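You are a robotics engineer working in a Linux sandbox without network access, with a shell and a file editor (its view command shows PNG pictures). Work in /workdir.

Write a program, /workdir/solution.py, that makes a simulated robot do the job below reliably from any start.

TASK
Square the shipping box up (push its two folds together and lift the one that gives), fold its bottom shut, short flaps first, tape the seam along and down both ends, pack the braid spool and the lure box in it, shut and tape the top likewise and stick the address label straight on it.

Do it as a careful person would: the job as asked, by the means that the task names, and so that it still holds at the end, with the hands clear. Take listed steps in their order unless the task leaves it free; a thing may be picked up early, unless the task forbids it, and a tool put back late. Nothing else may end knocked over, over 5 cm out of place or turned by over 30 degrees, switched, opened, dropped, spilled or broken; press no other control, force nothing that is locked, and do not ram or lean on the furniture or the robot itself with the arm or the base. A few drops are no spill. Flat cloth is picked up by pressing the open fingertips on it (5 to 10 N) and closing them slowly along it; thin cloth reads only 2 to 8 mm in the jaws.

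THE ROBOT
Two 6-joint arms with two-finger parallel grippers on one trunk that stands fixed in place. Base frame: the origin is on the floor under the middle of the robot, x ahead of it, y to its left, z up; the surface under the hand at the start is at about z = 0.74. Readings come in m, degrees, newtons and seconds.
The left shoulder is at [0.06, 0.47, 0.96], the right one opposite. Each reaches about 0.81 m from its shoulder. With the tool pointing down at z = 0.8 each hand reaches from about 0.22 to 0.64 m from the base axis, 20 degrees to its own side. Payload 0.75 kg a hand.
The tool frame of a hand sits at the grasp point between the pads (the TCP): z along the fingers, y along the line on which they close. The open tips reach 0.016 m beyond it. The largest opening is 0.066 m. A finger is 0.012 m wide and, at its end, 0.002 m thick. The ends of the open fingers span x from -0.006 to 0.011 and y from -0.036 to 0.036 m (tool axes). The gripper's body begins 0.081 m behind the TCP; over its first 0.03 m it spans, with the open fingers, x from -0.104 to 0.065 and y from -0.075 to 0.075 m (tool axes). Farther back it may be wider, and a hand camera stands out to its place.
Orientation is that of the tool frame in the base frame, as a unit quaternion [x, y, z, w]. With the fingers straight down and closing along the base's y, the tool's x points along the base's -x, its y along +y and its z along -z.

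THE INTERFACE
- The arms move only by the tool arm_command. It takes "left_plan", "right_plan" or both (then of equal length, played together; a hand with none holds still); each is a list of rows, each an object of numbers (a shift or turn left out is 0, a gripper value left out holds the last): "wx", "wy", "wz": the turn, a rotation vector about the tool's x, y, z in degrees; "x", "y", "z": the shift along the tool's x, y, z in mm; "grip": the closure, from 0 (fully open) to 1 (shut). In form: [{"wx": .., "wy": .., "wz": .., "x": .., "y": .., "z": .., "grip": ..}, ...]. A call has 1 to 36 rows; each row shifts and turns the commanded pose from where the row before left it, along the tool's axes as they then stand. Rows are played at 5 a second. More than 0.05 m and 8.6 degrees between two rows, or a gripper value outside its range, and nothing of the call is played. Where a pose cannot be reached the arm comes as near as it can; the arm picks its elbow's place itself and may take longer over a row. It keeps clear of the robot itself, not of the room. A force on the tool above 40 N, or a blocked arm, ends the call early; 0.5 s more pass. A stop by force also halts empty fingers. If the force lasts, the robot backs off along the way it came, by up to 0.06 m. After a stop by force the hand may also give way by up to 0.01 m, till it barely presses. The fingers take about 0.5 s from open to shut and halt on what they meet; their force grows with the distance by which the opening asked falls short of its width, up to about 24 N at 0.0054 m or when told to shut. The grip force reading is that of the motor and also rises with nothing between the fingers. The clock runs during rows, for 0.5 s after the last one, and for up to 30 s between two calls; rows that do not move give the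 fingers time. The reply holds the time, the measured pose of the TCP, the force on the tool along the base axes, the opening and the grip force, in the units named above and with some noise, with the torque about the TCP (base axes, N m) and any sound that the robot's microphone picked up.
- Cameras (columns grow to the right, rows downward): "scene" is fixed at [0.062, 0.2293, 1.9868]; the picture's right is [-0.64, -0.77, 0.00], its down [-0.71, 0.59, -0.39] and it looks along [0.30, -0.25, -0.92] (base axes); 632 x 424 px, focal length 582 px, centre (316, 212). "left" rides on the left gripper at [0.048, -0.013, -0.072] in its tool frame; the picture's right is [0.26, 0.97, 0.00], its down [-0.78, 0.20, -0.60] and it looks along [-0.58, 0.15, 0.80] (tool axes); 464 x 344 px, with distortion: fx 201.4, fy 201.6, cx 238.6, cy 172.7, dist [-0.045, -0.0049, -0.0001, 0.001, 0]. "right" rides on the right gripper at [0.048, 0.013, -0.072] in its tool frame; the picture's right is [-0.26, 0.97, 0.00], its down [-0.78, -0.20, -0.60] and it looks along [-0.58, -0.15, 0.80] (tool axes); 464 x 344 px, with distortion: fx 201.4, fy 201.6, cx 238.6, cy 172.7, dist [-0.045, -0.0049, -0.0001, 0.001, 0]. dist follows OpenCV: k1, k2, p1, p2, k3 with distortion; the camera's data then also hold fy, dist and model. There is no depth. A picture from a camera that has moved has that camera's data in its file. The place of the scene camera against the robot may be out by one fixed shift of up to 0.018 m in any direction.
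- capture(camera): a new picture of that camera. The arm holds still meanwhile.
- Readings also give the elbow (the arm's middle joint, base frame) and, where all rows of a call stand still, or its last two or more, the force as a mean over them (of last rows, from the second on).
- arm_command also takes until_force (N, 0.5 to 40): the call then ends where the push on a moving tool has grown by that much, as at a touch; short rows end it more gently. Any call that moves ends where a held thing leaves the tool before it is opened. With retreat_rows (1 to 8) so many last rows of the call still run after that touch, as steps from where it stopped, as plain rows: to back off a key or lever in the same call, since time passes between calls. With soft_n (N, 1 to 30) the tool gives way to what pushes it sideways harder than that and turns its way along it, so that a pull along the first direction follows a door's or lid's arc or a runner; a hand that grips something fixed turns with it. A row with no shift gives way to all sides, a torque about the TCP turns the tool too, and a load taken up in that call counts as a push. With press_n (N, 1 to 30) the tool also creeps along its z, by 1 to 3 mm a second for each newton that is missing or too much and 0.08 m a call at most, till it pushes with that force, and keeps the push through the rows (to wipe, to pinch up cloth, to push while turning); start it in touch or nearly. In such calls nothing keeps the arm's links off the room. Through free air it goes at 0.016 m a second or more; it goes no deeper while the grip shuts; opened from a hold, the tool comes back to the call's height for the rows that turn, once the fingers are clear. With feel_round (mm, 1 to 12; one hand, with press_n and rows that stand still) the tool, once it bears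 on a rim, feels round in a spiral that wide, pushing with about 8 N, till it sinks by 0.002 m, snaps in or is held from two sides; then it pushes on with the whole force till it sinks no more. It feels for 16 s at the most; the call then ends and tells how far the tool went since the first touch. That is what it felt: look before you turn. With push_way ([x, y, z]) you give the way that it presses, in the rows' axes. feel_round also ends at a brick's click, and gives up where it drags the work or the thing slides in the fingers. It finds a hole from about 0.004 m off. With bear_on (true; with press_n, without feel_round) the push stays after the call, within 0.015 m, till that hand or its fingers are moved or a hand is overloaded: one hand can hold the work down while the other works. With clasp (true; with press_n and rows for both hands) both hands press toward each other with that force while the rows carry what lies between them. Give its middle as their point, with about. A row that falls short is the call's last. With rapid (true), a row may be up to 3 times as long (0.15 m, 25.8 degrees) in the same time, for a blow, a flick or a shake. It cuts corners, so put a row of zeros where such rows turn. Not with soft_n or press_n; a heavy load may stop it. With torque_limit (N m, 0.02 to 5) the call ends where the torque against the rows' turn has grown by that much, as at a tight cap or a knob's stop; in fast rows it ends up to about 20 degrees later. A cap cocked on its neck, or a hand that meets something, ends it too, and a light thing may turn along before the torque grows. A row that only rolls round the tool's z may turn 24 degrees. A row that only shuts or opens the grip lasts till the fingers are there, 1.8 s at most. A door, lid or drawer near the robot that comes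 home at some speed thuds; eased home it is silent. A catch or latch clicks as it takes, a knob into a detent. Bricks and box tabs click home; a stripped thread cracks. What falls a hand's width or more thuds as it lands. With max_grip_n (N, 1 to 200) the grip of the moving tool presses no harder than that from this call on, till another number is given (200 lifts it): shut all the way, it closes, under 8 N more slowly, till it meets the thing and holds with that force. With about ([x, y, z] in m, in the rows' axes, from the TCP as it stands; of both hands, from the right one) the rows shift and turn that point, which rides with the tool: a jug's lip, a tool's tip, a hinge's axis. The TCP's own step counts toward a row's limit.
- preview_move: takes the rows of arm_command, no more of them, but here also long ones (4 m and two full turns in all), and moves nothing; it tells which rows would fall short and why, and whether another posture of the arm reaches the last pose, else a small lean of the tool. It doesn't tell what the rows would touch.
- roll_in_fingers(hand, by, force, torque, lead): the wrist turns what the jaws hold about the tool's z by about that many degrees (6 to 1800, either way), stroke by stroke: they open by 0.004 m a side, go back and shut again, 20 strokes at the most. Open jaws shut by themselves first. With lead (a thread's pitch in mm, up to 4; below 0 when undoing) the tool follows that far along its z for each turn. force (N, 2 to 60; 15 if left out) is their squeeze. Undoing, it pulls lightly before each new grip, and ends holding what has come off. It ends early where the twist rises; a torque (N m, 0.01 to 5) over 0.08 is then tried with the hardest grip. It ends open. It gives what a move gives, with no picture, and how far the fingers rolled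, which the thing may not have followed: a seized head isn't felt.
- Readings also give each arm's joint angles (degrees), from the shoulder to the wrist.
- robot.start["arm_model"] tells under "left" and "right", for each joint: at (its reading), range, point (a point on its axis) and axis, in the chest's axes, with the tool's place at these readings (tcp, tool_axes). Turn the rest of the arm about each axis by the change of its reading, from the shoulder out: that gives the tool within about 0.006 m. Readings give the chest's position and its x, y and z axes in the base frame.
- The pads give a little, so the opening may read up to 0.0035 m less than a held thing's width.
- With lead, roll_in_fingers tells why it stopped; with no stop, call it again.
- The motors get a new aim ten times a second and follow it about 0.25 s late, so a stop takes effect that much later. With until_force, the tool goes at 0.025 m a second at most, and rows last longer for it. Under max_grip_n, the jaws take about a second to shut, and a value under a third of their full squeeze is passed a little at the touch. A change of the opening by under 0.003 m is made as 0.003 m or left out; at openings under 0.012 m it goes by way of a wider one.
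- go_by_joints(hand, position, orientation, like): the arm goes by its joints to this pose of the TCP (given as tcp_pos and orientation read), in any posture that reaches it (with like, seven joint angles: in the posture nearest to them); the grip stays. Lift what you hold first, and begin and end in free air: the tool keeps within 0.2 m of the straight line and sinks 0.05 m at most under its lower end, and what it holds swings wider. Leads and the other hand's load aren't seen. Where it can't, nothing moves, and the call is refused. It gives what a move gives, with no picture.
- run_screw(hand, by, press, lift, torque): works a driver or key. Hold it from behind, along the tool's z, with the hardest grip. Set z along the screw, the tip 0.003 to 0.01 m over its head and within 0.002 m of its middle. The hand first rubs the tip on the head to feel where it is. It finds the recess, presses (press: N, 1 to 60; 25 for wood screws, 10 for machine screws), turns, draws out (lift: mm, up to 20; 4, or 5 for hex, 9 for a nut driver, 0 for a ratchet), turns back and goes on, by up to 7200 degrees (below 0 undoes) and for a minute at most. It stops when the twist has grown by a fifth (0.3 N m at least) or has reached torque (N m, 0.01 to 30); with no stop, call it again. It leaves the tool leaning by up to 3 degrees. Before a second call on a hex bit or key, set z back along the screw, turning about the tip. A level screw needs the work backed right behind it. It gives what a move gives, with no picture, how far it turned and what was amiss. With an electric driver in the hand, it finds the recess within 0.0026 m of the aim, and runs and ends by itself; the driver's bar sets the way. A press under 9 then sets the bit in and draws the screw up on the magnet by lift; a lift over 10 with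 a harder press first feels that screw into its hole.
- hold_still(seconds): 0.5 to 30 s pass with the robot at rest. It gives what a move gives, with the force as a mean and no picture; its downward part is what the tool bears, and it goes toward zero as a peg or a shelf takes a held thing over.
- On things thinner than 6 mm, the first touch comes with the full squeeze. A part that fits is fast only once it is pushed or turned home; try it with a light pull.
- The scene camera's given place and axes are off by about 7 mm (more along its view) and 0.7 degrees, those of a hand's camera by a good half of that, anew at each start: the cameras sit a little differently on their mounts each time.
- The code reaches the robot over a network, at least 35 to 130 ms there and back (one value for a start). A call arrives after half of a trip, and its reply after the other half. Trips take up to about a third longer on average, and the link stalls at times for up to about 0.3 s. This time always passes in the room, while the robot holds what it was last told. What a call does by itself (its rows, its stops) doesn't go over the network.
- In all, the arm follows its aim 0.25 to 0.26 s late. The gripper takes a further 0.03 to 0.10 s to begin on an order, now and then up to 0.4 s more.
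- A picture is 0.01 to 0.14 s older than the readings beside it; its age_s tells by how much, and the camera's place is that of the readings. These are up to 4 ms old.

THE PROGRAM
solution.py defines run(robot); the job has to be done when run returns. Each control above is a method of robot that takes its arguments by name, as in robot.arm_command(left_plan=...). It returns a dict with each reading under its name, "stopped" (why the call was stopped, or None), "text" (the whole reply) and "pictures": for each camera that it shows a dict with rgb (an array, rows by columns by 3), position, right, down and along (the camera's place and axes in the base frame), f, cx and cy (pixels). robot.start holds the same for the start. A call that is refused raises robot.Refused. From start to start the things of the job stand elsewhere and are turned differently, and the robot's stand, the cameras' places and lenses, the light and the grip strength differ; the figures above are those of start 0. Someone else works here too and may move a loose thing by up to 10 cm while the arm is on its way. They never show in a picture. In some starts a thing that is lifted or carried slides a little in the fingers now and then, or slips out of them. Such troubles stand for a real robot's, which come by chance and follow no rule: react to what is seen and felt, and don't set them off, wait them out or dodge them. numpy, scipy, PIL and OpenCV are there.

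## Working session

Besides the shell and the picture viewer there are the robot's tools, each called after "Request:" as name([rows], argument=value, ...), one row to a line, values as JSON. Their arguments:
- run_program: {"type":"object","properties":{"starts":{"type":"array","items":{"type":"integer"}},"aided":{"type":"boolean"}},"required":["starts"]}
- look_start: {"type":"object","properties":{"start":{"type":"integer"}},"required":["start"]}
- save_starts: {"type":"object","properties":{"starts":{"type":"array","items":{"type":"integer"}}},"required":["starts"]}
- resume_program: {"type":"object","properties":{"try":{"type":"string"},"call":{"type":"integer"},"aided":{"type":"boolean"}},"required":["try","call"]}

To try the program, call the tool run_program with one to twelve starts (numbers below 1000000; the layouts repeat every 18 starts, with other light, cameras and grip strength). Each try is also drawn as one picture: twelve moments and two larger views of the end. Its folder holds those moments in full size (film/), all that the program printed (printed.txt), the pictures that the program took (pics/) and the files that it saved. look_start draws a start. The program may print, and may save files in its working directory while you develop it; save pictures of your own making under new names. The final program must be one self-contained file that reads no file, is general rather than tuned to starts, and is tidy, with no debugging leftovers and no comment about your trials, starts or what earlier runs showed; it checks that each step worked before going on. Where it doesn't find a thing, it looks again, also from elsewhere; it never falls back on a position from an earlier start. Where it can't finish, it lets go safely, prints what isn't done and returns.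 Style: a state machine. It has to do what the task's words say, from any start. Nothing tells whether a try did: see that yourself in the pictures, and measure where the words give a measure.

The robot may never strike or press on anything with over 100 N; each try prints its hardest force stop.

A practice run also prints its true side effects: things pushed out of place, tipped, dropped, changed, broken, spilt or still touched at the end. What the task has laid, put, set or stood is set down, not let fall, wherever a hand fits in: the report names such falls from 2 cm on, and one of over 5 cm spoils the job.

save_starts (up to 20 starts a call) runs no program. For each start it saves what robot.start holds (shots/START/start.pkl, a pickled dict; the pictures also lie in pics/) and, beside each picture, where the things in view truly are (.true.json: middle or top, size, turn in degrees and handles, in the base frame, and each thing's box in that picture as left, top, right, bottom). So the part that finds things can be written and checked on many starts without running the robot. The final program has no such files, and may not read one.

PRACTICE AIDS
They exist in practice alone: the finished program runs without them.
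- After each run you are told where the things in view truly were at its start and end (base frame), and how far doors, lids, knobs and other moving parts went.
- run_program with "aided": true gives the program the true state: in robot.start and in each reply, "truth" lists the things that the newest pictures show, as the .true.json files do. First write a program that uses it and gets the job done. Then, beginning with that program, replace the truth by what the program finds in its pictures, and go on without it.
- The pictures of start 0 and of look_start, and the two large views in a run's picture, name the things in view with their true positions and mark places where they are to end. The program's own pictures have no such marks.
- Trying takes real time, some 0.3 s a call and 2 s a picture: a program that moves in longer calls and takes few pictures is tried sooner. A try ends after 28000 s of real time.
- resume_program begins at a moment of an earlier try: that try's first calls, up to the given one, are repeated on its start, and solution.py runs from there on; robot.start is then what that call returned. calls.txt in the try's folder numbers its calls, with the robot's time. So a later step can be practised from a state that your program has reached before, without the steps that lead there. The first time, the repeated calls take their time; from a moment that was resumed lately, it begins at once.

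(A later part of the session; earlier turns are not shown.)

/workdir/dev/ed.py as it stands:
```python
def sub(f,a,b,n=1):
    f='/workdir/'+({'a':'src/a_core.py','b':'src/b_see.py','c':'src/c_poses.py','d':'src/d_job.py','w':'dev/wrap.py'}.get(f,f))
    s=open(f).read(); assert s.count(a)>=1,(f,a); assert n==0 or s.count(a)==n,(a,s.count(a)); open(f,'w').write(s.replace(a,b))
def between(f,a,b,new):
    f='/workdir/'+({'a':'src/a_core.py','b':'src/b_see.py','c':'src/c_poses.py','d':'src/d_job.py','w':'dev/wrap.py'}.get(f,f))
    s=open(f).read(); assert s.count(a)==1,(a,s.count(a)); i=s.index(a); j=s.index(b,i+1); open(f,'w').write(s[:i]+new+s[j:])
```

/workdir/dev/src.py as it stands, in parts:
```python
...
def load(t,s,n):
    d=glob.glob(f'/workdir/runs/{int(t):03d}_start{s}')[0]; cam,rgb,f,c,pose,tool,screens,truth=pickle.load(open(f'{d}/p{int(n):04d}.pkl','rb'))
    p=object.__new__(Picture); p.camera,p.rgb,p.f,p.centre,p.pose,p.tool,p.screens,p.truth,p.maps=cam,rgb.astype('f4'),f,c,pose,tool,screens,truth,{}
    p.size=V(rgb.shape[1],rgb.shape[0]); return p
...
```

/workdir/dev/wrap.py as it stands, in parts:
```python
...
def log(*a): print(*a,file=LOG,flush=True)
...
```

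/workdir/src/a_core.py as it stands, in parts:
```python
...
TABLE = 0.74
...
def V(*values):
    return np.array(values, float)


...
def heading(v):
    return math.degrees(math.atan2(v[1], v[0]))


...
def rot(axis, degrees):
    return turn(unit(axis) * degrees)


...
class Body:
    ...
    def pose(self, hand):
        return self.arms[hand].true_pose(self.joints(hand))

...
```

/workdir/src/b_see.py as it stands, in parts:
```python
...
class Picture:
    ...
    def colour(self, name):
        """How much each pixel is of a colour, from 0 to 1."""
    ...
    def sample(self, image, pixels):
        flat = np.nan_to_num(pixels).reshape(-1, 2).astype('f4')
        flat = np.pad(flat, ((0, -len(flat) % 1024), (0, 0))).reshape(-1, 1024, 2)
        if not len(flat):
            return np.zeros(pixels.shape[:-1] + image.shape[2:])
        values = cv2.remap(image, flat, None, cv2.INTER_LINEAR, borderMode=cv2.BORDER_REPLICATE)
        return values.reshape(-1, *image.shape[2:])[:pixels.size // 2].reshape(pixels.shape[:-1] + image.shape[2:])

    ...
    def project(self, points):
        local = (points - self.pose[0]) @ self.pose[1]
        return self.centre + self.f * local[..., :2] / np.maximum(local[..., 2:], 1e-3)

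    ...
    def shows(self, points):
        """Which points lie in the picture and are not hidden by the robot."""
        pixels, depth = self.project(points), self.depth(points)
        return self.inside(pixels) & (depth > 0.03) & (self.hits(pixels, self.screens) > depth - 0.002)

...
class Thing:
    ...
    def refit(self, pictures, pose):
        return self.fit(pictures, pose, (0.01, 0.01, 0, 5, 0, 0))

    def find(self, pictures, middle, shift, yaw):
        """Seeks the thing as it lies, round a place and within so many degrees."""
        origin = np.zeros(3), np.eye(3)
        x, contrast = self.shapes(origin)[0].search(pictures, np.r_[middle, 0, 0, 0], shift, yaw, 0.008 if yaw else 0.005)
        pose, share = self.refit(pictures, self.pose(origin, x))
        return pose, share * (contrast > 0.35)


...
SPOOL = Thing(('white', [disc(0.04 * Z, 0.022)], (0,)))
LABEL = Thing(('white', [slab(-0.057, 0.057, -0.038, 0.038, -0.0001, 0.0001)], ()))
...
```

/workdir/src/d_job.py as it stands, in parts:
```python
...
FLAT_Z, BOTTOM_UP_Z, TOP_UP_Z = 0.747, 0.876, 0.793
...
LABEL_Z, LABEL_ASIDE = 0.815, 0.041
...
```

```bash
cd /workdir && cat src/c_poses.py && sed -n 1,48p src/b_see.py && sed -n 238,404p src/b_see.py
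```

```text
# ------------------------------------------------------------------------ poses at the work

PARK = {'left': (V(0.30, 0.42, 1.05), DOWN), 'right': (V(0.30, -0.52, 1.08), DOWN)}
CAMERA_AT = {'left': V(0.048, -0.013, -0.072), 'right': V(0.048, 0.013, -0.072)}
CAMERA_ALONG = {'left': V(-0.58, 0.15, 0.80), 'right': V(-0.58, -0.15, 0.80)}
LOWER_FINGER = V(0, 0.033, 0.016)


def look(hand, target, R, distance, above=14):
    """The pose with the tool axes R whose camera sees the target so many degrees above its middle."""
    along = CAMERA_ALONG[hand]
    return target - R @ (unit(rot(np.cross(Z, along), -above) @ along) * distance + CAMERA_AT[hand]), R


def blank_hold(hand, box, aside, z):
    """Shut fingers on the flat box; the left ones so far aside, toward their arm."""
    if hand == 'left':
        return at(box.on_front(-0.035, aside, z), box.axes @ lean(V(-0.4, 1, 0), 35, rot(Z, -68) @ DOWN))
    return at(box.on_back(-0.02, -0.06, z), box.axes @ lean(V(0, -1, 0), 15, rot(Z, 68) @ DOWN))


def flap_hook(box, x, z):
    """The right hand's lower fingertip at a place from the hinge of the flat box's back flap."""
    return at(box.on_back(x - 0.051, 0.01, z), box.axes @ lean(-X, 45, rot(Z, 90) @ DOWN), LOWER_FINGER)


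def back_pinch(box, splay, radius=0.073):
    out = box.axes @ V(-cosd(splay), 0, sind(splay))
    return box.on_back(-0.051, 0.01, 0.002) + radius * out, frame_x(-out, -box.axes[:, 1])


def front_pinch(box, splay, radius=0.062):
    out = box.axes @ V(-cosd(splay), 0, -sind(splay))
    return box.on_front(-0.051, -0.08, -0.002) + radius * out, frame_x(-out, -box.axes[:, 1])


def flap_pinch(hand, box, splay):
    """A hand on its long flap of the standing box."""
    return front_pinch(box, splay, 0.068) if hand == 'left' else back_pinch(box, splay, 0.068)


def back_brace(rim, z):
    """The half-open right hand astride the back flap: one fingertip outside its foot, one on the far short flap."""
    m, S = rim
    return at(m + S @ V(0.06, -0.071 - 0.1 * z, z), lean(S[:, 0], 5, frame_x(-Z, -S[:, 0])))


def short_push(rim, end, inward, z, leaning):
    m, S = rim
    out = S[:, 0] * end
    R = lean(-S[:, 1], 5, lean(out, leaning, rot(Z, -35 if end > 0 else 25) @ frame_y(-Z, -S[:, 0])))
    return at(m + out * (0.12 - inward) + Z * z, R)


def short_sweep(rim, end):
    """Shut fingers fold a short flap in, and on down into the box so that it stays level."""
    path = []
    for fold in range(-25, 126, 6):
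        radius = 0.058 - max(fold, 0) * 0.00002
        path.append(short_push(rim, end, radius * sind(fold) - 0.004 * max(0, cosd(fold)),
                               radius * cosd(fold) - 0.002, 19 + 6 * max(0, 1 - fold / 90)))
    return path + chain(path[-1], [short_push(rim, end, 0.034, -0.052, 10), short_push(rim, end, 0.014, -0.06, 6)], 0.005)


def long_push(rim, side, fold, z=0.0):
    """Shut fingers on the outside of a long flap: the left hand's on the front one (side 1)."""
    m, S = rim
    out = S[:, 1] * side
    if side > 0:
        R = lean(out, 26, lean(-S[:, 0], 28, frame_x(-Z, 0.6 * out - S[:, 0])))
    else:
        R = lean(out, 38 - 0.3 * min(0, fold) + 0.1 * max(fold, 0), lean(S[:, 0], 18, frame_x(-Z, out)))
    return at(m - 0.052 * S[:, 0] + out * (0.086 - 0.062 * sind(fold) + 0.004 * max(0, cosd(fold)))
              + Z * (0.003 + 0.062 * cosd(fold) + z), R)


def facing(toward, leaning):
    """Tool axes with the wrist and its camera leaning toward a level direction."""
    return lean(toward, leaning, frame_x(-Z, toward))


def wrist_toward(point, toward, leaning):
    return at(point, facing(toward, leaning))


def straddle(rim, across, z):
    """The open left hand with a fingertip on each long flap."""
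    m, S = rim
    return wrist_toward(m + S @ V(0.01, across, z), rot(Z, -28) @ -S[:, 0], 45)


def side_hold(rim, z):
    """The left hand on the front flap, clear of the seam."""
    m, S = rim
    return wrist_toward(m + S @ V(-0.03, 0.058, z), rot(Z, 18) @ S[:, 1], 42)


def clasp(hand, key, gap=0.0):
    """Open fingertips on a long wall. The key gives the point between the hands, the box's yaw, its turn
    about the line between the hands, and each hand's slant. Only tips that stand nearly square grip the card."""
    across = rot(Z, key[3]) @ Y
    out, roll, slant = (across, -12, key[5]) if hand == 'left' else (-across, 30, key[6])
    up = rot(across, key[4] + roll) @ Z
    point = key[:3] + out * (0.087 + gap) + (0.006 * out + 0.02 * Z * (hand == 'left')) * abs(sind(slant))
    return at(point, frame_x(-out * cosd(slant) - up * sind(slant), up))


def end_look(hand, rim):
    """A hand's camera looks at its end of the box."""
    m, S = rim
    if hand == 'left':
        return look(hand, m + S @ V(-0.12, 0, -0.02), facing(S @ unit(V(-1, 0.3, 0)), 25), 0.24, 20)
    return look(hand, m + S @ V(0.12, 0, -0.02), facing(S @ unit(V(1, -0.5, 0)), 22), 0.2, 25)


def nudge(rim, across, z):
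    """The open left hand with both fingertips before the front wall."""
    m, S = rim
    return at(m + S @ V(0, across, z), lean(unit(V(-0.4, 1, 0)), 28, frame_x(-Z, S[:, 1])))


def label_pinch(point, along, pitch, slant):
    """The fingers above and below the label's end, which runs on `along` and downward by `pitch`."""
    return at(point, frame_y(along * cosd(pitch) - Z * sind(pitch), -Z) @ rot(Y, -slant))


def label_look(rim):
    m, S = rim
    return look('right', m + 0.03 * S[:, 1], facing(S @ unit(V(0.5, -1, 0)), 0), 0.24, 14)


def dab(point, S):
    return wrist_toward(point, S @ unit(V(0.5, -1, 0)), 12)


def roomiest(choices, pose_of, solids):
    """The choice whose pose of the left hand has the most room, to the blocks and to the arm's limits."""
    def room(choice):
        pose = pose_of(choice)
        limits = min(margin('left', pose), margin('left', shifted(pose, 0.15 * Z)))
        return min(1000 * clearance(pose, solids), 2 * limits, 25) + 0.05 * limits
    return max(choices, key=room)


def gun_axes(S, tilt):
    """The gun's axes over the seam, nose down, tilted so far toward the seam's near end."""
    return rot(S[:, 1], -tilt) @ np.column_stack([-Z, S[:, 0], -S[:, 1]])


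def gun_tool(G, pitch):
    return frame_y(G @ V(cosd(pitch), 0, -sind(pitch)), -G[:, 1])


def gun_grip(gun, raised, tip=V(0.004, 0, -0.018)):
    """Upright fingers on the handle of the gun, which is raised so many degrees about its nose."""
    p, G = gun
    return at(p + G @ (NOSE + rot(Y, raised) @ (tip - NOSE)), gun_tool(G, 90))


def grippable(gun):
    """The gun's pose, turned a little where the wrist's last joint would not reach it."""
    p, G = gun
    off = wrap(heading(G[:, 0]) - heading(p - SHOULDER['right']))
    return p, rot(Z, math.copysign(max(abs(off), 10), off + 2) - off) @ G


# ------------------------------------------------------------------------------------ vision

class Picture:
    """An undistorted, white-balanced picture with its camera's pose and maps of its colours."""

    def __init__(self, camera, data, tint=None):
        self.camera, self.f, self.centre = camera, float(data['f']), V(data['cx'], data['cy'])
        rgb = np.asarray(data['rgb'])
        if data.get('dist') is not None:
            def lens(fy):
                return np.array([[self.f, 0, data['cx']], [0, fy, data['cy']], [0, 0, 1]])
            rgb = cv2.undistort(rgb, lens(data.get('fy', self.f)), np.array(data['dist'], float), None, lens(self.f))
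        self.size = V(rgb.shape[1], rgb.shape[0])
        u, _, vt = np.linalg.svd(np.column_stack([data['right'], data['down'], data['along']]))
        self.pose = np.array(data['position'], float), u @ vt
        smooth = cv2.GaussianBlur(rgb.astype('f4'), (0, 0), 0.7)
        self.tint = self.grey_tint(smooth) if tint is None else tint
        self.rgb = smooth * self.tint
        self.screens, self.maps = None, {}

    @staticmethod
    def grey_tint(rgb):
        pixels = rgb[::2, ::2].reshape(-1, 3)
        pixels = pixels[(pixels.min(1) > 50) & (pixels.max(1) < 245)]
        casts, cast = np.log(pixels[:, [0, 2]] / pixels[:, [1]]), np.zeros(2)
        for radius in (0.22, 0.12, 0.06):
            near = np.linalg.norm(casts - cast, axis=1) < radius
            if near.any():
                cast = np.median(casts[near], 0)
        return np.exp(-V(cast[0], 0, cast[1])).astype('f4')

    def colour(self, name):
        """How much each pixel is of a colour, from 0 to 1."""
        if name not in self.maps:
            r, g, b = cv2.split(self.rgb)
            warm, red = (r - b) / (r + b + 14), (r - g) / (r + g + 14)
            self.maps[name] = np.clip({
                'warm': lambda: warm,
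                'card': lambda: warm / 0.2 * (r > g),
                'orange': lambda: np.minimum((red - 0.08) / 0.1, (g - b) / (np.abs(r - b) + 10) * 8 - 0.5),
                'tape': lambda: np.minimum((warm - 0.27) / 0.2, (g - b) / (np.abs(r - b) + 10) * 8 - 1),
                'red': lambda: np.minimum(red / 0.25, 2 - (g - b) / (np.abs(r - b) + 10) * 7),
                'white': lambda: np.minimum(np.minimum(b, r) / 200, 1.15 - warm / 0.18),
            }[name](), 0, 1).astype('f4')
        return self.maps[name]



class Thing:
    """A rigid thing, given as parts of one colour each: (colour, blocks, which of them are discs)."""

    def __init__(self, *parts):
        self.parts = parts

    @staticmethod
    def pose(base, x):
        return base[0] + base[1] @ x[:3], base[1] @ turn(Z * x[3]) @ turn((x[4], x[5], 0))

    def shapes(self, base):
        return [Shape(colour, lambda x, slabs=slabs: blocks(slabs, *self.pose(base, x)), discs, 0.006)
                for colour, slabs, discs in self.parts]

    def fit(self, pictures, pose, spread, reaches=(24, 12, 6, 3, 3)):
        """The pose that fits the pictures, and the share of the outline that bears it out."""
        first, *others = self.shapes(pose)
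        x, share, _ = first.fit(pictures, np.zeros(6), spread, reaches, also=others)
        return self.pose(pose, x), share

    def refit(self, pictures, pose):
        return self.fit(pictures, pose, (0.01, 0.01, 0, 5, 0, 0))

    def find(self, pictures, middle, shift, yaw):
        """Seeks the thing as it lies, round a place and within so many degrees."""
        origin = np.zeros(3), np.eye(3)
        x, contrast = self.shapes(origin)[0].search(pictures, np.r_[middle, 0, 0, 0], shift, yaw, 0.008 if yaw else 0.005)
        pose, share = self.refit(pictures, self.pose(origin, x))
        return pose, share * (contrast > 0.35)


def prism(middle, radius, half_height, n):
    """Blocks that together make a cylinder."""
    return [(middle, rot(Z, angle), V(radius * cosd(60 / n), radius * sind(90 / n), half_height))
            for angle in np.arange(n) * 180 / n]


def disc(middle, radius):
    return middle, np.eye(3), V(radius, radius, 0)


# The tape gun's frame sits in its handle where that is gripped: x to the nose, z up as it lies.
ROLLER, NOSE = V(0.19, -0.034, 0.003), V(0.195, 0, -0.029)
GUN = Thing(('red', [slab(-0.107, 0.021, -0.011, 0.011, -0.014, 0.014), disc(V(0.082, 0.027, 0.027), 0.036)], (1,)),
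            ('tape', prism(V(0.082, 0.027, 0.003), 0.053, 0.024, 12) + prism(ROLLER, 0.014, 0.024, 4)
             + [(V(0.1525, 0.006, 0.003), rot(Z, -60.7), V(0.056, 0.0005, 0.024))], ()))
LURE = Thing(('orange', [slab(-0.065, 0.065, -0.0225, 0.0225, 0, 0.035)], ()))
SPOOL = Thing(('white', [disc(0.04 * Z, 0.022)], (0,)))
LABEL = Thing(('white', [slab(-0.057, 0.057, -0.038, 0.038, -0.0001, 0.0001)], ()))

FLAT = np.eye(3)
STANDING = np.column_stack([-Z, X, -Y])
FRONT, FAR, BACK, NEAR = range(4)


class Box:
    """The shipping box: the middle of its walls, its axes, its corner angle and its flaps' angles.

    The first four flaps are those of the end that is worked on. Its x runs from that end to the
    other, its y along the front wall, its z toward the back wall.
    """

    def __init__(self, middle, axes, corner=90.0, flaps=np.zeros(8)):
        self.middle, self.axes, self.corner, self.flaps = np.array(middle, float), axes, corner, np.array(flaps, float)

    def values(self):
        return np.r_[self.middle, 0, 0, 0, self.corner, self.flaps]

    def changed(self, x):
        return Box(x[:3], turn((x[4], x[5], 0)) @ rot(Z, x[3]) @ self.axes, x[6], x[7:15])

    def moved(self, middle, axes=None, corner=None):
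        return Box(middle, self.axes if axes is None else axes, corner or self.corner, self.flaps)

    def toward(self, other, part):
        middle, axes = blend((self.middle, self.axes), (other.middle, other.axes), part)
        return self.moved(middle, axes, self.corner + (other.corner - self.corner) * part)

    def way_to(self, other, shift=0.012, angle=3.0):
        n = max(steps_between((self.middle, self.axes), (other.middle, other.axes), shift, angle),
                math.ceil(abs(other.corner - self.corner) / angle))
        return [self.toward(other, k / n) for k in range(1, n + 1)]

    def near(self, other, shift, angle):
        return steps_between((self.middle, self.axes), (other.middle, other.axes), shift, angle) == 1

    def shape(self):
        return Shape('card', lambda x: self.changed(x).panels())

    def side(self):
        """From the front wall to the back wall, in the box's axes."""
        return 0.17 * V(0, -cosd(self.corner), sind(self.corner))

    def panels(self):
        a, d = V(0, -0.12, 0) - self.side() / 2, V(0, 0.12, 0) - self.side() / 2
        ring, slabs = [a, d, -a, -d, a], []
        for wall in range(4):
            length = (0.24, 0.17)[wall % 2]
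            along = (ring[wall + 1] - ring[wall]) / length
            inward = V(0, -along[2], along[1])
            middle = (ring[wall] + ring[wall + 1]) / 2 - 0.002 * inward
            slabs.append((middle, np.array([X, along, inward]).T, (0.0505, length / 2, 0.002)))
            for end, up in ((0, -X), (4, X)):
                c, s = cosd(self.flaps[end + wall]), sind(self.flaps[end + wall])
                out = c * up + s * inward
                slabs.append((middle + (0.051, 0.047)[wall % 2] * up + 0.0425 * out,
                              np.array([out, along, c * inward - s * up]).T, (0.0425, length / 2 - 0.003, 0.002)))
        return blocks(slabs, self.middle, self.axes)

    def yaw(self):
        return heading(self.axes[:, 1])

    def rim(self):
        """Of the standing box: the middle of its upper rim, and axes along the seam, to the front and up."""
        return self.middle + 0.051 * Z, rot(Z, self.yaw())

    def on_front(self, x, y, z=0.0):
        """A point from the middle of the front wall's inner face."""
        return self.middle + self.axes @ (V(x, y, z) - self.side() / 2)

    def on_back(self, x, y, z=0.0):
        """A point from the middle of the back wall's inner face."""
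        return self.middle + self.axes @ (V(x, y, z) + self.side() / 2)


def tape_shown(pictures, rim, along, down):
    """Whether a picture shows tape at a place on the seam, or so far down an end of the box."""
    m, S = rim
    points = m + np.array([(along, across, 0.002 - down) for across in (-0.05, -0.008, 0.008, 0.05)]) @ S.T
    outward = S[:, 0] * np.sign(along) if down else Z
    for picture in pictures:
        ray = picture.pose[0] - points[1]
        if picture.f * (ray @ outward) / (ray @ ray) > 150 and picture.shows(points).all():
            warm = picture.sample(picture.colour('warm'), picture.project(points))
            if warm[1:3].mean() - warm[::3].max() > 0.06 and warm.min() > 0.08:
                return True
    return False


class Eyes:
    """Takes pictures and gives them their true poses."""

    ARM_SPREAD = V(1, 0.5, 0.5, 3, 3, 3, 0.004, 0.004, 0.003, 0.005, 0.005, 0.005, 0.3, 0.3, 0.3)
    SCENE_SPREAD = V(0.012, 0.012, 0.015, 0.7, 0.7, 0.7)
    FINGERTIPS = np.array([(0.0065, -0.033, 0.016), (0.0065, 0.033, 0.016)])

    def __init__(self, body):
        self.body, self.tints = body, {}
        self.errors = {'scene': np.zeros(6), 'left': np.zeros(15), 'right': np.zeros(15)}

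    def take(self, *cameras):
        pictures = []
        for camera in cameras:
            picture = Picture(camera, self.body.call('capture', camera=camera)['pictures'][camera], self.tints.get(camera))
            self.tints[camera], picture.given = picture.tint, picture.pose
            if camera in HANDS:
                p, R = self.body.read_pose(camera)
                picture.q, picture.given = self.body.read_joints(camera), (R.T @ (picture.pose[0] - p), R.T @ picture.pose[1])
            picture.screens = self.body.outline(camera)
            self.place(picture, self.errors[camera])
            pictures.append(picture)
        return pictures

    @staticmethod
    def place(picture, error):
```

```bash
cd /workdir && ls dev && cat dev/src.py && cat dev/mk.py && cat dev/S dev/R && cat dev/layouts.py
```

```text
G
H
L
P
R
S
T
W
b.py
cal1.py
cal2.py
chk.py
crop.py
e1.py
e2.py
e3.py
e4.py
e5.py
ed.py
f1.py
f2.py
f3.py
f4.py
f5.py
fitlag.py
g1.py
g2.py
g3.py
g4.py
g5.py
gun2.py
lab.py
label.py
layouts.py
lib.py
lib0.py
lib1.py
mk.py
mont.py
pack.py
pick.py
rect.py
see.py
shares.py
sized.py
src.py
t.py
t2.py
t3.py
t4.py
t5.py
t6.py
t7.py
tab.py
turn.py
util.py
v.py
wrap.py
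x.py
x1.py
x2.py
import glob,pickle,time,sys,json
exec(''.join(open(f).read() for f in sorted(glob.glob('/workdir/src/[a-z]_*.py'))))
np.set_printoptions(suppress=True,linewidth=200)
class Fake:
    """replays one reading and picture"""
    def __init__(s,rd): s.start=rd
    def capture(s,camera): return dict(s.rd,text='',pictures={camera:s.pic})
def replay(data,body=None,eyes=None):
    f=Fake(data[0][2]); body=body or Body(f); body.robot=f; eyes=eyes or Eyes(body); pics=[]
    for cam,p,rd,*_ in data: f.rd,f.pic=rd,p; pics+=eyes.take(cam)
    return body,eyes,pics
def show(pic,shape,x,name,scale=1,reach=3):
    im=cv2.resize(np.clip(pic.rgb[...,::-1],0,255).astype('u1'),None,fx=scale,fy=scale)
    ids,pl,uv,n=shape.outline(pic,x); hit,ok=pic.edges(shape.colour,uv,n,reach); ok=ok&(np.linalg.norm(hit-uv,axis=1)<1.5)
    for a,o in zip(uv,ok): cv2.circle(im,tuple(int(v) for v in (a+.5)*scale),1+(scale>1),(0,255,0) if o else (0,0,255),-1)
    cv2.imwrite(name,im)
def load(t,s,n):
    d=glob.glob(f'/workdir/runs/{int(t):03d}_start{s}')[0]; cam,rgb,f,c,pose,tool,screens,truth=pickle.load(open(f'{d}/p{int(n):04d}.pkl','rb'))
    p=object.__new__(Picture); p.camera,p.rgb,p.f,p.centre,p.pose,p.tool,p.screens,p.truth,p.maps=cam,rgb.astype('f4'),f,c,pose,tool,screens,truth,{}
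    p.size=V(rgb.shape[1],rgb.shape[0]); return p
def numbers(t,s): return sorted(int(f[-8:-4]) for f in glob.glob(f'/workdir/runs/{int(t):03d}_start{s}/p[0-9]*.pkl'))
_w=open('/workdir/dev/wrap.py').read(); exec(_w[_w.index('class D:'):_w.index('_call=Body.call')])
def truth_box(p):
    D.truth=p.truth; b=true_box()
    if b: b.flaps=np.nan_to_num(b.flaps)
    return b
def overlay(p,shape=None,x=None,scale=1,text=''):
    im=cv2.resize(np.clip(p.rgb[...,::-1],0,255).astype('u1'),None,fx=scale,fy=scale)
    if shape:
        ids,pl,uv,n=shape.outline(p,x); hit,ok=p.edges(shape.colour,uv,n,3); ok=ok&(np.linalg.norm(hit-uv,axis=1)<1.5)
        for a,o in zip(uv,ok): cv2.circle(im,tuple(int(v) for v in (a+.5)*scale),1+(scale>1),(0,255,0) if o else (0,0,255),-1)
    cv2.putText(im,text,(3,14),0,0.5,(0,255,255),1); return im
def sheet(ims,cols=3,name='/tmp/a.png'):
    h,w=max(i.shape[0] for i in ims),max(i.shape[1] for i in ims); rows=-(-len(ims)//cols); o=np.zeros((rows*h,cols*w,3),'u1')
    for k,i in enumerate(ims): o[k//cols*h:k//cols*h+i.shape[0],k%cols*w:k%cols*w+i.shape[1]]=i
    cv2.imwrite(name,o)
import sys,glob,pickle
# mk.py [final] [stop=state[:end]] [from=try:start:state[:end[:nth]]] [as=state]
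src=''.join(open(f).read() for f in sorted(glob.glob('/workdir/src/[a-z]_*.py')))
A=dict((a.split('=')+[''])[:2] for a in sys.argv[1:])
if 'final' not in A:
    st=(A.get('stop','')+':0').split(':'); res=None
    if 'from' in A:
        t,s,state,*more=A['from'].split(':'); d=glob.glob(f'/workdir/runs/{int(t):03d}_start{s}')[0]; H=pickle.load(open(d+'/hist.pkl','rb'))
        ns=[n for n,(k,p) in H.items() if k==state and pickle.loads(p)[2]['end']==int((more+[0])[0])]; n=ns[int(more[1]) if len(more)>1 else 0]
        res=(n,H[n][1],A.get('as')); print(d.split('/')[-1],n)
    src+=open('/workdir/dev/wrap.py').read()+f'\nSTOP={(st[0],int(st[1]))!r}\nRESUME={res!r}\n'
    if 'x' in A: src+=open('/workdir/dev/'+A['x']).read()
compile(src,'s','exec'); open('/workdir/solution.py','w').write(src)
#!/usr/bin/env python3
# S try : one summary per start
import sys,glob,re,itertools
for d in sorted(glob.glob(f'/workdir/runs/{int(sys.argv[1]):03d}_start*'),key=lambda d:int(d.split('start')[1])):
    if len(sys.argv)>2 and d.split('start')[1] not in sys.argv[2:]: continue
    L=open(d+'/log.txt').read().split('\n'); out=[]; n=''
    for l in L:
        if l.startswith('#'): n=l.split()[0]
        if l.startswith('=='): w=l.split(); out.append(''.join(x[:2].title() for x in w[1].split('_'))+w[6])
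        m=re.search(r'SING. -?\d+|LIM. -([3-9]|\d\d)',l)
        if m: out.append('('+m[0].replace(' ','')+')')
        if '!!' in l:
            if 'heard' in l:
                h=set(re.findall(r'[a-z]+',l.split('heard')[1]))-{'rip','snap'}
                if h: out.append('('+n+','.join(h)+')')
            if 'None' not in l or 'reach' in l: out.append('('+n+l[7:75]+')')
        if 'TAPE' in l: out.append('(T'+','.join(l.split()[2:])[:-3]+')')
        if 'TROUBLE' in l: out.append('('+l.strip()[:60]+')')
    print(d.split('start')[1]+':',' '.join(k for k,_ in itertools.groupby(out)),n,'|',open(d+'/printed.txt').read().strip()[-200:].replace('\n',' '))
#!/bin/bash
# R try start lo hi : calls lo..hi, compact
d=$(printf "/workdir/runs/%03d_start%s" $1 $2)
awk -v lo=$3 -v hi=$4 '/^#/{n=substr($1,2)+0} n>=lo&&n<=hi' $d/log.txt | grep -v ' cap \|  fit ' | sed -E 's/ t[0-9]+ \|/ |/; s/ g[0-9]+//g; s/ up -?[01].0[0-9]//; s/ +!! None//; s/ w6[0-9.]*//g; s/ yaw / y/; s/GUN.*de -?[0-9]+ //; s/ ERR.*//; s/ at call.*//' | { [ -n "$F" ] && cat || sed -E 's/ F [-0-9]* [-0-9]* [-0-9]*//g'; } | sed -E ':a;N;$!ba;s/\n \[.heard: ([a-z, ]*).\]/ <\1>/g' | cut -c1-${C:-150}
import json,glob,numpy as np
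for s in range(18):
    T={}
    for f in glob.glob(f'/workdir/shots/{s}/pics/*.true.json'):
        for t in json.load(open(f))['things']: T[t['name']]=t
    w=T['shipping box back wall']; a=np.arctan2(-w['axis'][1],-w['axis'][0]); c=np.array(w['centre'][:2])+0.17*np.array([-np.sin(a),np.cos(a)]); b={'yaw':np.degrees(a)-90}
    o=f"{s:2d} box {c[0]:.3f} {c[1]:6.3f} {b['yaw']+90:4.0f}"
    for n in ('braid spool','lure box','label feeder','red tape gun','leaflet'):
        if n in T:
            t=T[n]; p=t['centre']; o+=f" |{n.split()[-1][:4]} {p[0]:.2f} {p[1]:5.2f} {t['yaw']+(0 if 'gun' in n else 90):4.0f}"
    print(o)
```

```bash
cd /workdir && ls; ls tries | tail -12; df -h /workdir | tail -1; nproc
```

```text
dev
pics
runs
shots
solution.py
src
start0
/dev/vda        252G  4.6G   77G   6% /
2ls: cannot access 'tries': No such file or directory
```

```bash
cd /workdir && cat dev/wrap.py && python3 dev/layouts.py && grep -n "==\|cap " runs/099_start18/log.txt | sed -n 60,130p | cut -c1-120
```

```text
# ======== development wrapper
import pickle,time
np.set_printoptions(suppress=True,linewidth=200)
LOG=open('log.txt','w')
def log(*a): print(*a,file=LOG,flush=True)
class D: n=0; truth=[]; job=None; hist={}; pics=[]; cpu=0
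def mm(v): return ' '.join(str(int(round(x*1000))) for x in v)
def thing(name): return next((t for t in D.truth or [] if t['name']==name),None)
def true_box():
    T=D.truth or []
    W={t['name'].split()[2]:t for t in T if t['name'].startswith('shipping box') and t['name'].endswith('wall') and 'axis' in t}
    F={t['name'].split()[2]+t['name'].split()[3][0]:t for t in T if t['name'].startswith('shipping box') and t['name'].endswith('flap')}
    if not W or not F: return None
    k,w=next(iter(W.items())); x=-unit(w['axis']); al=w['now'] if k!='back' else 180-w['now']; fl=np.full(8,np.nan); out=[]
    for name,t in F.items():
        ax=unit(t['axis']); ax=unit(ax-x*(ax@x)); side=name[:-1]; s=1 if name[-1]=='b' else -1; tdir=ax*s
        fl[(0 if s>0 else 4)+('front','left','back','right').index(side)]=t['now']
        y={'front':tdir,'back':-tdir,'left':rot(x,-(180-al))@tdir,'right':rot(x,al)@tdir}[side]
        B=np.column_stack([x,y,np.cross(x,y)]); d=V(0,-cosd(al),sind(al))*0.17; n=V(0,sind(al),cosd(al))*0.002
        m={'front':V(0,0,-.002),'back':d+V(0,0,0.002),'left':V(0,.12,0)+d/2+n,'right':V(0,-.12,0)+d/2-n}[side]
        out.append((V(*t['pivot'])-B@(m-d/2+V(-s*(0.051 if side in('front','back') else 0.047),0,0)),B))
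    u,_,vt=np.linalg.svd(sum(o[1] for o in out))
    b=Box(np.mean([o[0] for o in out],0),u@vt,al,fl)
    return Box(b.middle,b.axes@rot(Z,180),180-al,fl[[4,7,6,5,0,3,2,1]]) if b.axes[2,0]>0.5 else b
def fl(b): return ' '.join('?' if np.isnan(v) else f'{v:.0f}' for v in b.flaps)
def boxline(b): return f"{mm(b.middle)} yaw {heading(b.axes[:,1]):.0f} up {b.axes[2,0]:.2f} c{b.corner:.0f} [{fl(b)}]"
def true_gun(tool,shift=0):
    t=thing('red tape gun')
    if not t: return None
    P,R=tool; c=V(*t['centre'])+shift; h=V(*t['handles'][0])+shift; gy=-R[:,1]; d=c-h; gx=unit(d-gy*(d@gy)); gz=np.cross(gx,gy)
    de=math.degrees(math.atan2(d@gy,d@gx))-10.4; G=rot(gz,de)@np.column_stack([gx,gy,gz])
    return c+G@V(-0.05,-0.017,0),G,math.degrees(math.atan2(gx@R[:,0],gx@R[:,2])),de
_call=Body.call; D.was=''
def call(self,name,**kw):
    r=_call(self,name,**kw); D.n+=1
    if 'truth' in r: D.truth=r['truth']
    if name=='capture': log(f"#{D.n} cap {kw['camera']}"); return r
    hands=[h for h in HANDS if h+'_plan' in kw or kw.get('hand')==h]
    o=f"#{D.n} t{r['t']:.0f}"
    for h in hands: o+=f" |{h[0]} {mm(self.pose(h)[0])} e {mm(self.lag(h))} F {' '.join(f'{v:.0f}' for v in r[h+'_ft_force'])} w{self.opening(h)*1000:.1f} g{r[h+'_grip_force']:.0f}"
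    if 'right' in hands and 0.015<self.opening('right')<0.03 and thing('red tape gun'):
        tool=self.pose('right'); g=true_gun(tool,getattr(D.job,'dev_shift',0)); o+=f" GUN {mm(tool[1].T@(g[0]-tool[0]))} psi {g[2]:.0f} de {g[3]:.0f}"
        b=true_box()
        if b and g[0][2]>0.9:
            m=b.middle+0.051*Z+getattr(D.job,'dev_shift',0); S=rot(Z,wrap(heading(b.axes[:,1])+35,180)-35); gx=S.T@g[1][:,0]
            o+=f" Q {mm(S.T@(g[0]+g[1]@V(0.19,-0.033,0.003)-m))} tilt {math.degrees(math.atan2(gx[0],-gx[2])):.0f} off {math.degrees(math.asin(gx[1])):.0f}"
    for h,(a,b) in D.worst.items():
        if a<8: o+=f" SING{h[0]} {a:.0f}"
        if b<3: o+=f" LIM{h[0]} {b:.0f}"
    D.worst={}
    b=true_box(); now=boxline(b) if b else ''
    if D.job and D.job.state in('pick_item','place_item','pick_label','lay_label','press_label','make_room','turn_over'):
        for k in (['address label'] if 'label' in D.job.state else ['braid spool','lure box']):
            t=thing(k); v=t and f" {k[:1].upper()} {mm(t['centre'])} y{t['yaw']:.0f} t{t['tilt']:.0f}"
            if v and v!=D.__dict__.get(k): o+=v; setattr(D,k,v)
    if now!=D.was: o+=' || '+now
    D.was=now; log(o)
    extra=[l for l in r['text'].split('\n') if not l.startswith(('t:','left_','right_','chest','left joints','right joints','stops so far','stopped in'))]
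    if extra or r['stopped']: log('    !!',str(r['stopped'])[:150],str(extra)[:260])
    return r
Body.call=call
_aim=Arm.aim; D.worst={}
def aim(self,pose):
    r=_aim(self,pose); a,b=D.worst.get(self.hand,(99,99)); D.worst[self.hand]=min(a,self.q[4]),min(b,margin(self.hand,pose)); return r
Arm.aim=aim
_take=Eyes.take
def take(self,*cams):
    ps=_take(self,*cams)
    for p in ps: pickle.dump((p.camera,np.clip(p.rgb,0,255).astype('u1'),p.f,p.centre,p.pose,getattr(p,'tool',None),p.screens,D.truth),open(f'p{D.n-len(ps)+1+ps.index(p):04d}.pkl','wb'))
    return ps
Eyes.take=take
_fit=Shape.fit
def fit(self,pictures,values,spread,*a,**k):
    r=_fit(self,pictures,values,spread,*a,**k); log(f"      fit {self.colour} share {r[1]:.2f}"); return r
Shape.fit=fit
_see=Job.see_box
def see(self,*a,**k):
    b=_see(self,*a,**k); t=true_box()
    if t and not hasattr(self,'dev_shift'): self.dev_shift=(b.middle-t.middle)*V(1,1,0)
    log('      seen',boxline(b),*(('ERR',mm(b.middle-t.middle),turn_of(b.axes@t.axes.T).round(1),f'c{b.corner-t.corner:.0f}') if t else ())); return b
Job.see_box=see
_roller=Job.see_roller
def roller(self,*a):
    r=_roller(self,*a); log('      roller',mm(r),'held',mm(self.held[0]),round(math.degrees(math.acos(self.held[1][2,0]))),'aside',round(self.aside*1000)); return r
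Job.see_roller=roller
_tfit=Thing.refit
def tfit(self,*a):
    r=_tfit(self,*a); log('      thing',mm(r[0][0]),round(heading(r[0][1][:,0]))); return r
Thing.refit=tfit
_ts=tape_shown
def tape_shown(p,rim,a,d):
    r=_ts(p,rim,a,d)
    if not r: log('      TAPE missing',round(a*1000),round(d*1000),r)
    return r
_step=Job.step
def step(self,state):
    robot=self.body.robot; last=self.body.last; self.body.robot=None; self.body.last=None
    D.hist[D.n]=(state,pickle.dumps(Job.__dict__ and flatten(self))); self.body.robot=robot; self.body.last=last; pickle.dump(D.hist,open('hist.pkl','wb'))
    log(f"== {state} end {self.end} at call {D.n} cpu {time.process_time():.0f}")
    if state==STOP[0] and self.end==STOP[1]: return None
    r=_step(self,state)
    if r=='recover': log('   TROUBLE in',state)
    if state=='survey':
        for k,e in self.eyes.errors.items(): log('   ',k,(e*np.where(np.abs(Eyes.ARM_SPREAD[-len(e):])<0.1,1000,1)).round(1))
    return r
Job.step=step
def flatten(o):
    if type(o).__name__ in('Job','Body','Eyes','Arm','Box','Gun','Item'): return ('@',type(o).__name__,{k:flatten(v) for k,v in o.__dict__.items() if not(isinstance(o,Eyes) and k=='body') and k not in('seen','pictures')})
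    if isinstance(o,dict): return {k:flatten(v) for k,v in o.items()}
    return o
def restore(o,into=None):
    if isinstance(o,tuple) and len(o)==3 and isinstance(o[0],str) and o[0]=='@':
        x=into if into is not None else object.__new__(globals()[o[1]])
        for k,v in o[2].items():
            if k not in('robot','last'): setattr(x,k,restore(v,getattr(x,k,None) if k in('body','eyes') else None))
        return x
    if isinstance(o,dict): return {k:restore(v) for k,v in o.items()}
    return o
def run(robot):
    D.truth=robot.start.get('truth')
    if RESUME:
        D.n=RESUME[0]
        if 'left_tcp_pos' not in robot.start: robot.start=robot.hold_still(seconds=0.5); D.n+=1
    job=D.job=Job(robot)
    if RESUME:
        job.dev_shift=V(-0.006,0.001,0)
        restore(pickle.loads(RESUME[1]),job); job.visits[job.state,job.end+job.packed]-=1; job.state=RESUME[2] or job.state
    try: job.run()
    except Exception as e:
        import traceback; log(traceback.format_exc()); print('EXC',repr(e)[:200])
 0 box 0.400 -0.090    0 |spoo 0.36  0.07    3 |box 0.29  0.14    3 |feed 0.55  0.14    0 |gun 0.41 -0.49   10 |leaf 0.73 -0.17    0
 1 box 0.383 -0.011  -16 |spoo 0.44  0.18  -47 |box 0.34  0.33  202 |feed 0.57  0.23  -25 |gun 0.45 -0.40   24
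 2 box 0.400 -0.090    0 |spoo 0.42  0.15   23 |box 0.25  0.20  184 |feed 0.55  0.14    0
 3 box 0.400 -0.140    0 |spoo 0.38  0.11   -5 |box 0.28  0.07  186 |feed 0.55  0.09    0 |leaf 0.73 -0.23    0
 4 box 0.450 -0.090    0 |spoo 0.41  0.09  -83 |box 0.39  0.23   70 |feed 0.60  0.14    0
 5 box 0.385 -0.166   13 |spoo 0.40  0.04  183 |box 0.34  0.15   57 |feed 0.59  0.11   -2
 6 box 0.330 -0.102   15 |spoo 0.30  0.19  174 |box 0.41  0.12  -19 |feed 0.58  0.16   -3
 7 box 0.400 -0.090    0 |spoo 0.39  0.17   -9 |box 0.25  0.20  180 |feed 0.55  0.14    0
 8 box 0.450 -0.140    0 |spoo 0.46  0.04  190 |box 0.36  0.12   79 |feed 0.60  0.09    0
 9 box 0.341 -0.053   16 |spoo 0.40  0.21  124 |box 0.30  0.28  158 |feed 0.59  0.17   -2 |gun 0.42 -0.41    4
10 box 0.380 -0.121    9 |spoo 0.37  0.20  151 |box 0.35  0.11   86 |feed 0.54  0.15   17 |leaf 0.71 -0.17    1
11 box 0.450 -0.140    0 |spoo 0.49  0.15  179 |box 0.32  0.16   -1 |feed 0.60  0.09    0
12 box 0.401 -0.121   13 |spoo 0.39  0.06   85 |box 0.53  0.18   -7 |feed 0.68  0.15   18 |leaf 0.79 -0.16   -9
13 box 0.459 -0.132    6 |spoo 0.43  0.10  138 |box 0.32  0.14  165 |feed 0.58  0.08    3 |gun 0.44 -0.52   15 |leaf 0.75 -0.24   -9
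14 box 0.379 -0.106    2 |spoo 0.46  0.14  -19 |box 0.36  0.12    3 |feed 0.64  0.13    6
15 box 0.433 -0.046   -9 |spoo 0.49  0.20  184 |box 0.34  0.19    0 |feed 0.67  0.17   -2 |gun 0.46 -0.42   -5 |leaf 0.76 -0.16    1
16 box 0.464 -0.073   17 |spoo 0.44  0.17  217 |box 0.33  0.17  -20 |feed 0.58  0.15   -3 |gun 0.52 -0.42    3
17 box 0.447 -0.120    6 |spoo 0.43  0.09   71 |box 0.40  0.21  236 |feed 0.62  0.14    2 |gun 0.55 -0.49   20
223:#175 cap left
227:#177 cap right
228:#178 cap left
237:#183 cap right
238:#184 cap left
241:== finish_tape end 0 at call 184 cpu 18
245:#188 cap scene
252:#191 cap right
259:#194 cap right
269:#201 cap right
274:#203 cap right
279:#205 cap right
283:#207 cap right
287:#209 cap right
294:== return_gun end 0 at call 212 cpu 20
301:#219 cap right
310:== check_gun end 0 at call 225 cpu 20
312:#227 cap right
315:== check_tape end 0 at call 227 cpu 20
318:#230 cap scene
319:#231 cap left
320:#232 cap right
326:== hold_flaps end 0 at call 232 cpu 23
334:== check_flaps end 0 at call 239 cpu 23
335:#240 cap scene
338:== fetch_gun end 0 at call 240 cpu 23
340:#242 cap right
341:#243 cap scene
345:#245 cap right
355:== start_tape end 0 at call 252 cpu 26
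358:#255 cap right
359:#256 cap left
363:#258 cap right
364:#259 cap left
376:#266 cap right
377:#267 cap left
381:#269 cap right
382:#270 cap left
390:#275 cap right
391:#276 cap left
394:== finish_tape end 0 at call 276 cpu 28
398:#280 cap scene
405:#283 cap right
412:#286 cap right
422:#293 cap right
427:#295 cap right
432:#297 cap right
436:#299 cap right
440:#301 cap right
447:== return_gun end 0 at call 304 cpu 29
454:#311 cap right
463:== check_gun end 0 at call 317 cpu 30
465:#319 cap right
468:== check_tape end 0 at call 319 cpu 30
471:#322 cap scene
472:#323 cap left
473:#324 cap right
477:== turn_over end 0 at call 324 cpu 32
480:#327 cap scene
499:== place_box end 1 at call 343 cpu 33
501:#345 cap scene
502:#346 cap left
503:#347 cap right
509:== pick_item end 1 at call 348 cpu 37
511:#350 cap left
512:#351 cap scene
521:#354 cap left
529:== pick_item end 1 at call 359 cpu 40
531:#361 cap left
532:#362 cap scene
543:#367 cap left
```

```bash
cd /workdir/dev && cat > tp.py <<'E'
from src import *
import re
def score(pictures, rim, along, down):
    m, S = rim
    points = m + np.array([(along, across, 0.002 - down) for across in (-0.05, -0.008, 0.008, 0.05)]) @ S.T
    outward = S[:, 0] * np.sign(along) if down else Z
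    best=-0.99
    for picture in pictures:
        ray = picture.pose[0] - points[1]
        if picture.f * (ray @ outward) / (ray @ ray) > 150 and picture.shows(points).all():
            warm = picture.sample(picture.colour('warm'), picture.project(points))
            if warm.min()>0.08: best=max(best,warm[1:3].mean() - warm[::3].max())
    return best
for t in sys.argv[1:]:
  for d in sorted(glob.glob(f'/workdir/runs/{int(t):03d}_start*')):
    s=d.split('start')[1]; state=None; caps=[]
    for l in open(d+'/log.txt'):
        if l.startswith('=='): state=l.split()[1]; caps=[]
        if ' cap ' in l: caps.append(int(l.split()[0][1:]))
        if 'seen' in l and state in('check_tape','place_box'):
            w=l.split(); m=V(*map(float,w[1:4]))/1000; yaw=float(w[5]); P=[load(t,s,n) for n in caps[-3:]]
            if state=='check_tape':
                rim=(m+0.051*Z,rot(Z,yaw)); places=[(a,0) for a in np.linspace(-.1,.1,6)]+list(itertools.product((-.122,.122),(0.014,.03,.047)))
            else: rim=(V(m[0],m[1],BOTTOM_UP_Z+.051),rot(Z,yaw)); places=[(a,0) for a in(-.06,-.02,.02,.06)]
            print(t,s,caps[-1],state[:2],' '.join(f'{score(P,rim,*p)*100:3.0f}' for p in places))
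E
python3 tp.py 99
```

```text
99 18 232 ch  33  33  32  29  31  35  35  33  32  -2   0  25
99 18 324 ch  33  33  32  29  32  34  36  33  33  21  23  22
99 18 347 pl  -1   2   2   3
99 18 558 ch  34  34  32  30  32  36  31  30  29  24  24  21
99 25 232 ch  32  33  32  29  32  35  37  34  34  25  25  23
99 25 255 pl  -0   1   3   3
99 26 231 ch  33  33  32  29  27  28  -0   0   0  24  21  20
99 26 323 ch  33  33  33  30  26  31  39  37   1  24  22  21
99 26 347 pl  -1   1   2   4
99 26 565 ch  33  34  32  29  29  30  37  -1   3  26  23  22
99 26 659 ch  34  35  33  30  29  30  37  -0   2  24  24  22
99 26 756 ch  33  34  32  29  28  31  36  -1   2  24  22  22
99 26 849 ch  33  34  32  29  27  30  35  34   8  25  24  23
99 29 289 ch  30  32  31  28  25  29  -1  -2  -1  23  22  21
99 29 386 ch  30  32  31  28  25  27  39  37  36  22  21  19
99 29 409 pl  -1   1   3   2
99 29 610 ch  32  33  31  28  24  29  38  36  33  20  18  21
99 30 241 ch  29  31  29  26  27  32  39  36  36  20  20  18
99 30 334 ch  28  31  30  26  26  33  39  37  37  22  20  19
99 30 428 ch  28  31  30  27  26  35  40  38  38  22  21  19
99 30 452 pl   1   3   2   2
99 30 462 pl   0   2   2  -1
99 30 657 ch  30  31  29  27  27  35  38  35  34  22  20  21
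99 30 749 ch  29  31  29  27  27  35  39  33  33  23  21  23
99 32 230 ch  33  33  31  29  32  34  39  37  37  24  23  18
99 32 253 pl  -1   2   4   4
99 32 446 ch  32  34  32  29  31  34  37  36  35  24  22  21
99 33 227 ch  30  31  31  27  30  32  36  36  33  25  23  21
99 33 319 ch  31  31  31  28  30  32  38  37  34  24  24  22
99 33 410 ch  31  30  30  26  30  32  39  37  36  24  22  22
99 33 500 ch  31  32  30  28  30  33  40  37  38  25  23  22
99 33 589 ch  31  32  32  28  30  31  38  37  36  25  23  21
99 33 680 ch  31  31  30  28  28  32  37  38  39  25  23  22
99 33 770 ch  30  31  31  28  28  31  41  38  38  24  23  21
99 34 232 ch  33  34  33  31  28  31  38  37  36  22  21  21
99 34 255 pl   1   1   2   0
99 34 445 ch  34  35  33  31  28  32  38  36  35  23  21  25
99 35 229 ch  30  32  30  27  30  34  37  35  33  24  22  22
99 35 252 pl  -2   2   2   3
99 35 451 ch  31  32  31  27  27  33  37  35  34  -1  -1  20
99 35 544 ch  31  33  31  27  27  33  37  36  35  24  25  23
```

```bash
cd /workdir/dev && python3 - <<'E'
import sys; sys.path.insert(0,'.')
from ed import *
sub('b','warm[::3].max() > 0.06','warm[::3].max() > 0.1')
E
cat > wh.py <<'E'
from src import *
def tr(p,name):
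    t=next((t for t in p.truth or [] if t['name']==name),None); return t and (np.round(V(*t['centre'])*1000).astype(int).tolist(),round(t['yaw']))
def f(r): return np.round(r[0][0]*1000).astype(int).tolist(),round(heading(r[0][1][:,0])),round(r[1],2)
for t in sys.argv[1:]:
  for d in sorted(glob.glob(f'/workdir/runs/{int(t):03d}_start*')):
    s=d.split('start')[1]; state=None; caps=[]; done=set()
    for l in open(d+'/log.txt'):
        if l.startswith('=='): state=l.split()[1]; caps=[]
        if ' cap ' in l:
            caps.append(int(l.split()[0][1:]))
            if len(caps)==2 and state in('pick_item','pick_label') and state not in done:
                done.add(state); P=[load(t,s,n) for n in caps]
                if state=='pick_item': print(t,s,'spool',f(SPOOL.find(P,V(.38,.16,TABLE),.25,0)),tr(P[1],'braid spool'))
                else: print(t,s,'label',f(LABEL.find(P,V(.57,.15,LABEL_Z),.2,40)),tr(P[1],'address label'))
        if 'seen' in l and state=='press_label':
            w=l.split(); m=V(*map(float,w[1:4]))/1000+0.051*Z; S=rot(Z,float(w[5])); P=[load(t,s,n) for n in caps[-2:]]
            print(t,s,'onbox',f(LABEL.refit(P,(m+S@V(0,LABEL_ASIDE,.002),S))),tr(P[1],'address label'))
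E
python3 wh.py 99
```

```text
99 18 spool ([353, 66, 740], 0, np.float64(1.0)) ([358, 68, 760], -87)
99 18 label ([514, 137, 815], -1, np.float64(0.98)) ([520, 140, 815], -90)
99 18 onbox ([425, -65, 846], -34, np.float64(1.0)) ([430, -64, 845], -124)
99 18 onbox ([428, -61, 846], -35, np.float64(1.0)) ([434, -60, 845], -125)
99 18 onbox ([411, -50, 846], -34, np.float64(0.98)) ([416, -48, 845], -123)
99 25 spool ([391, 171, 740], 0, np.float64(0.94)) ([394, 173, 760], -99)
99 26 spool ([463, 39, 740], 0, np.float64(0.67)) ([464, 36, 760], 100)
99 26 label ([571, 91, 815], 0, np.float64(0.81)) ([570, 90, 815], -90)
99 26 onbox ([403, -116, 846], -30, np.float64(1.0)) ([403, -120, 845], -119)
99 26 onbox ([405, -113, 846], -31, np.float64(1.0)) ([405, -117, 845], -121)
99 26 onbox ([400, -111, 846], -30, np.float64(1.0)) ([400, -115, 845], -120)
99 29 spool ([490, 157, 740], 0, np.float64(0.88)) ([493, 155, 760], 89)
99 29 label ([568, 90, 815], 0, np.float64(0.73)) ([570, 90, 815], -90)
99 29 onbox ([402, -103, 846], -23, np.float64(1.0)) ([403, -105, 845], -113)
99 29 onbox ([406, -97, 846], -24, np.float64(1.0)) ([407, -99, 845], -114)
99 29 onbox ([399, -95, 846], -23, np.float64(1.0)) ([400, -97, 845], -113)
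99 30 spool ([392, 59, 740], 0, np.float64(0.87)) ([388, 63, 760], -5)
99 30 label ([653, 137, 815], 17, np.float64(0.9)) ([654, 147, 815], -72)
99 30 onbox ([394, -63, 846], -35, np.float64(0.9)) ([390, -61, 846], -124)
99 30 onbox ([394, -63, 846], -35, np.float64(0.95)) ([391, -60, 845], -124)
99 30 onbox ([383, -55, 846], -34, np.float64(0.94)) ([379, -52, 845], -123)
99 32 spool ([459, 134, 740], 0, np.float64(0.97)) ([457, 135, 760], -109)
99 32 label ([613, 126, 815], 6, np.float64(0.94)) ([611, 128, 815], -84)
99 32 onbox ([387, -61, 846], -35, np.float64(1.0)) ([383, -61, 845], -125)
99 32 onbox ([387, -60, 846], -35, np.float64(1.0)) ([383, -60, 845], -125)
99 32 onbox ([375, -53, 846], -34, np.float64(1.0)) ([371, -53, 845], -124)
99 34 spool ([441, 168, 740], 0, np.float64(1.0)) ([438, 170, 760], 127)
99 34 label ([556, 151, 815], -4, np.float64(0.88)) ([553, 155, 815], -93)
99 34 onbox ([411, -78, 846], -35, np.float64(0.9)) ([408, -78, 845], -123)
99 34 onbox ([421, -65, 846], -36, np.float64(0.93)) ([419, -65, 845], -125)
99 34 onbox ([406, -55, 846], -35, np.float64(0.94)) ([403, -54, 845], -124)
99 35 spool ([430, 93, 740], 0, np.float64(1.0)) ([433, 94, 760], -19)
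99 35 label ([587, 136, 815], 2, np.float64(0.91)) ([590, 139, 815], -88)
99 35 onbox ([409, -67, 846], -30, np.float64(0.92)) ([411, -67, 845], -120)
99 35 onbox ([419, -54, 846], -31, np.float64(0.92)) ([421, -54, 845], -121)
99 35 onbox ([405, -45, 846], -30, np.float64(0.95)) ([406, -44, 845], -120)
```

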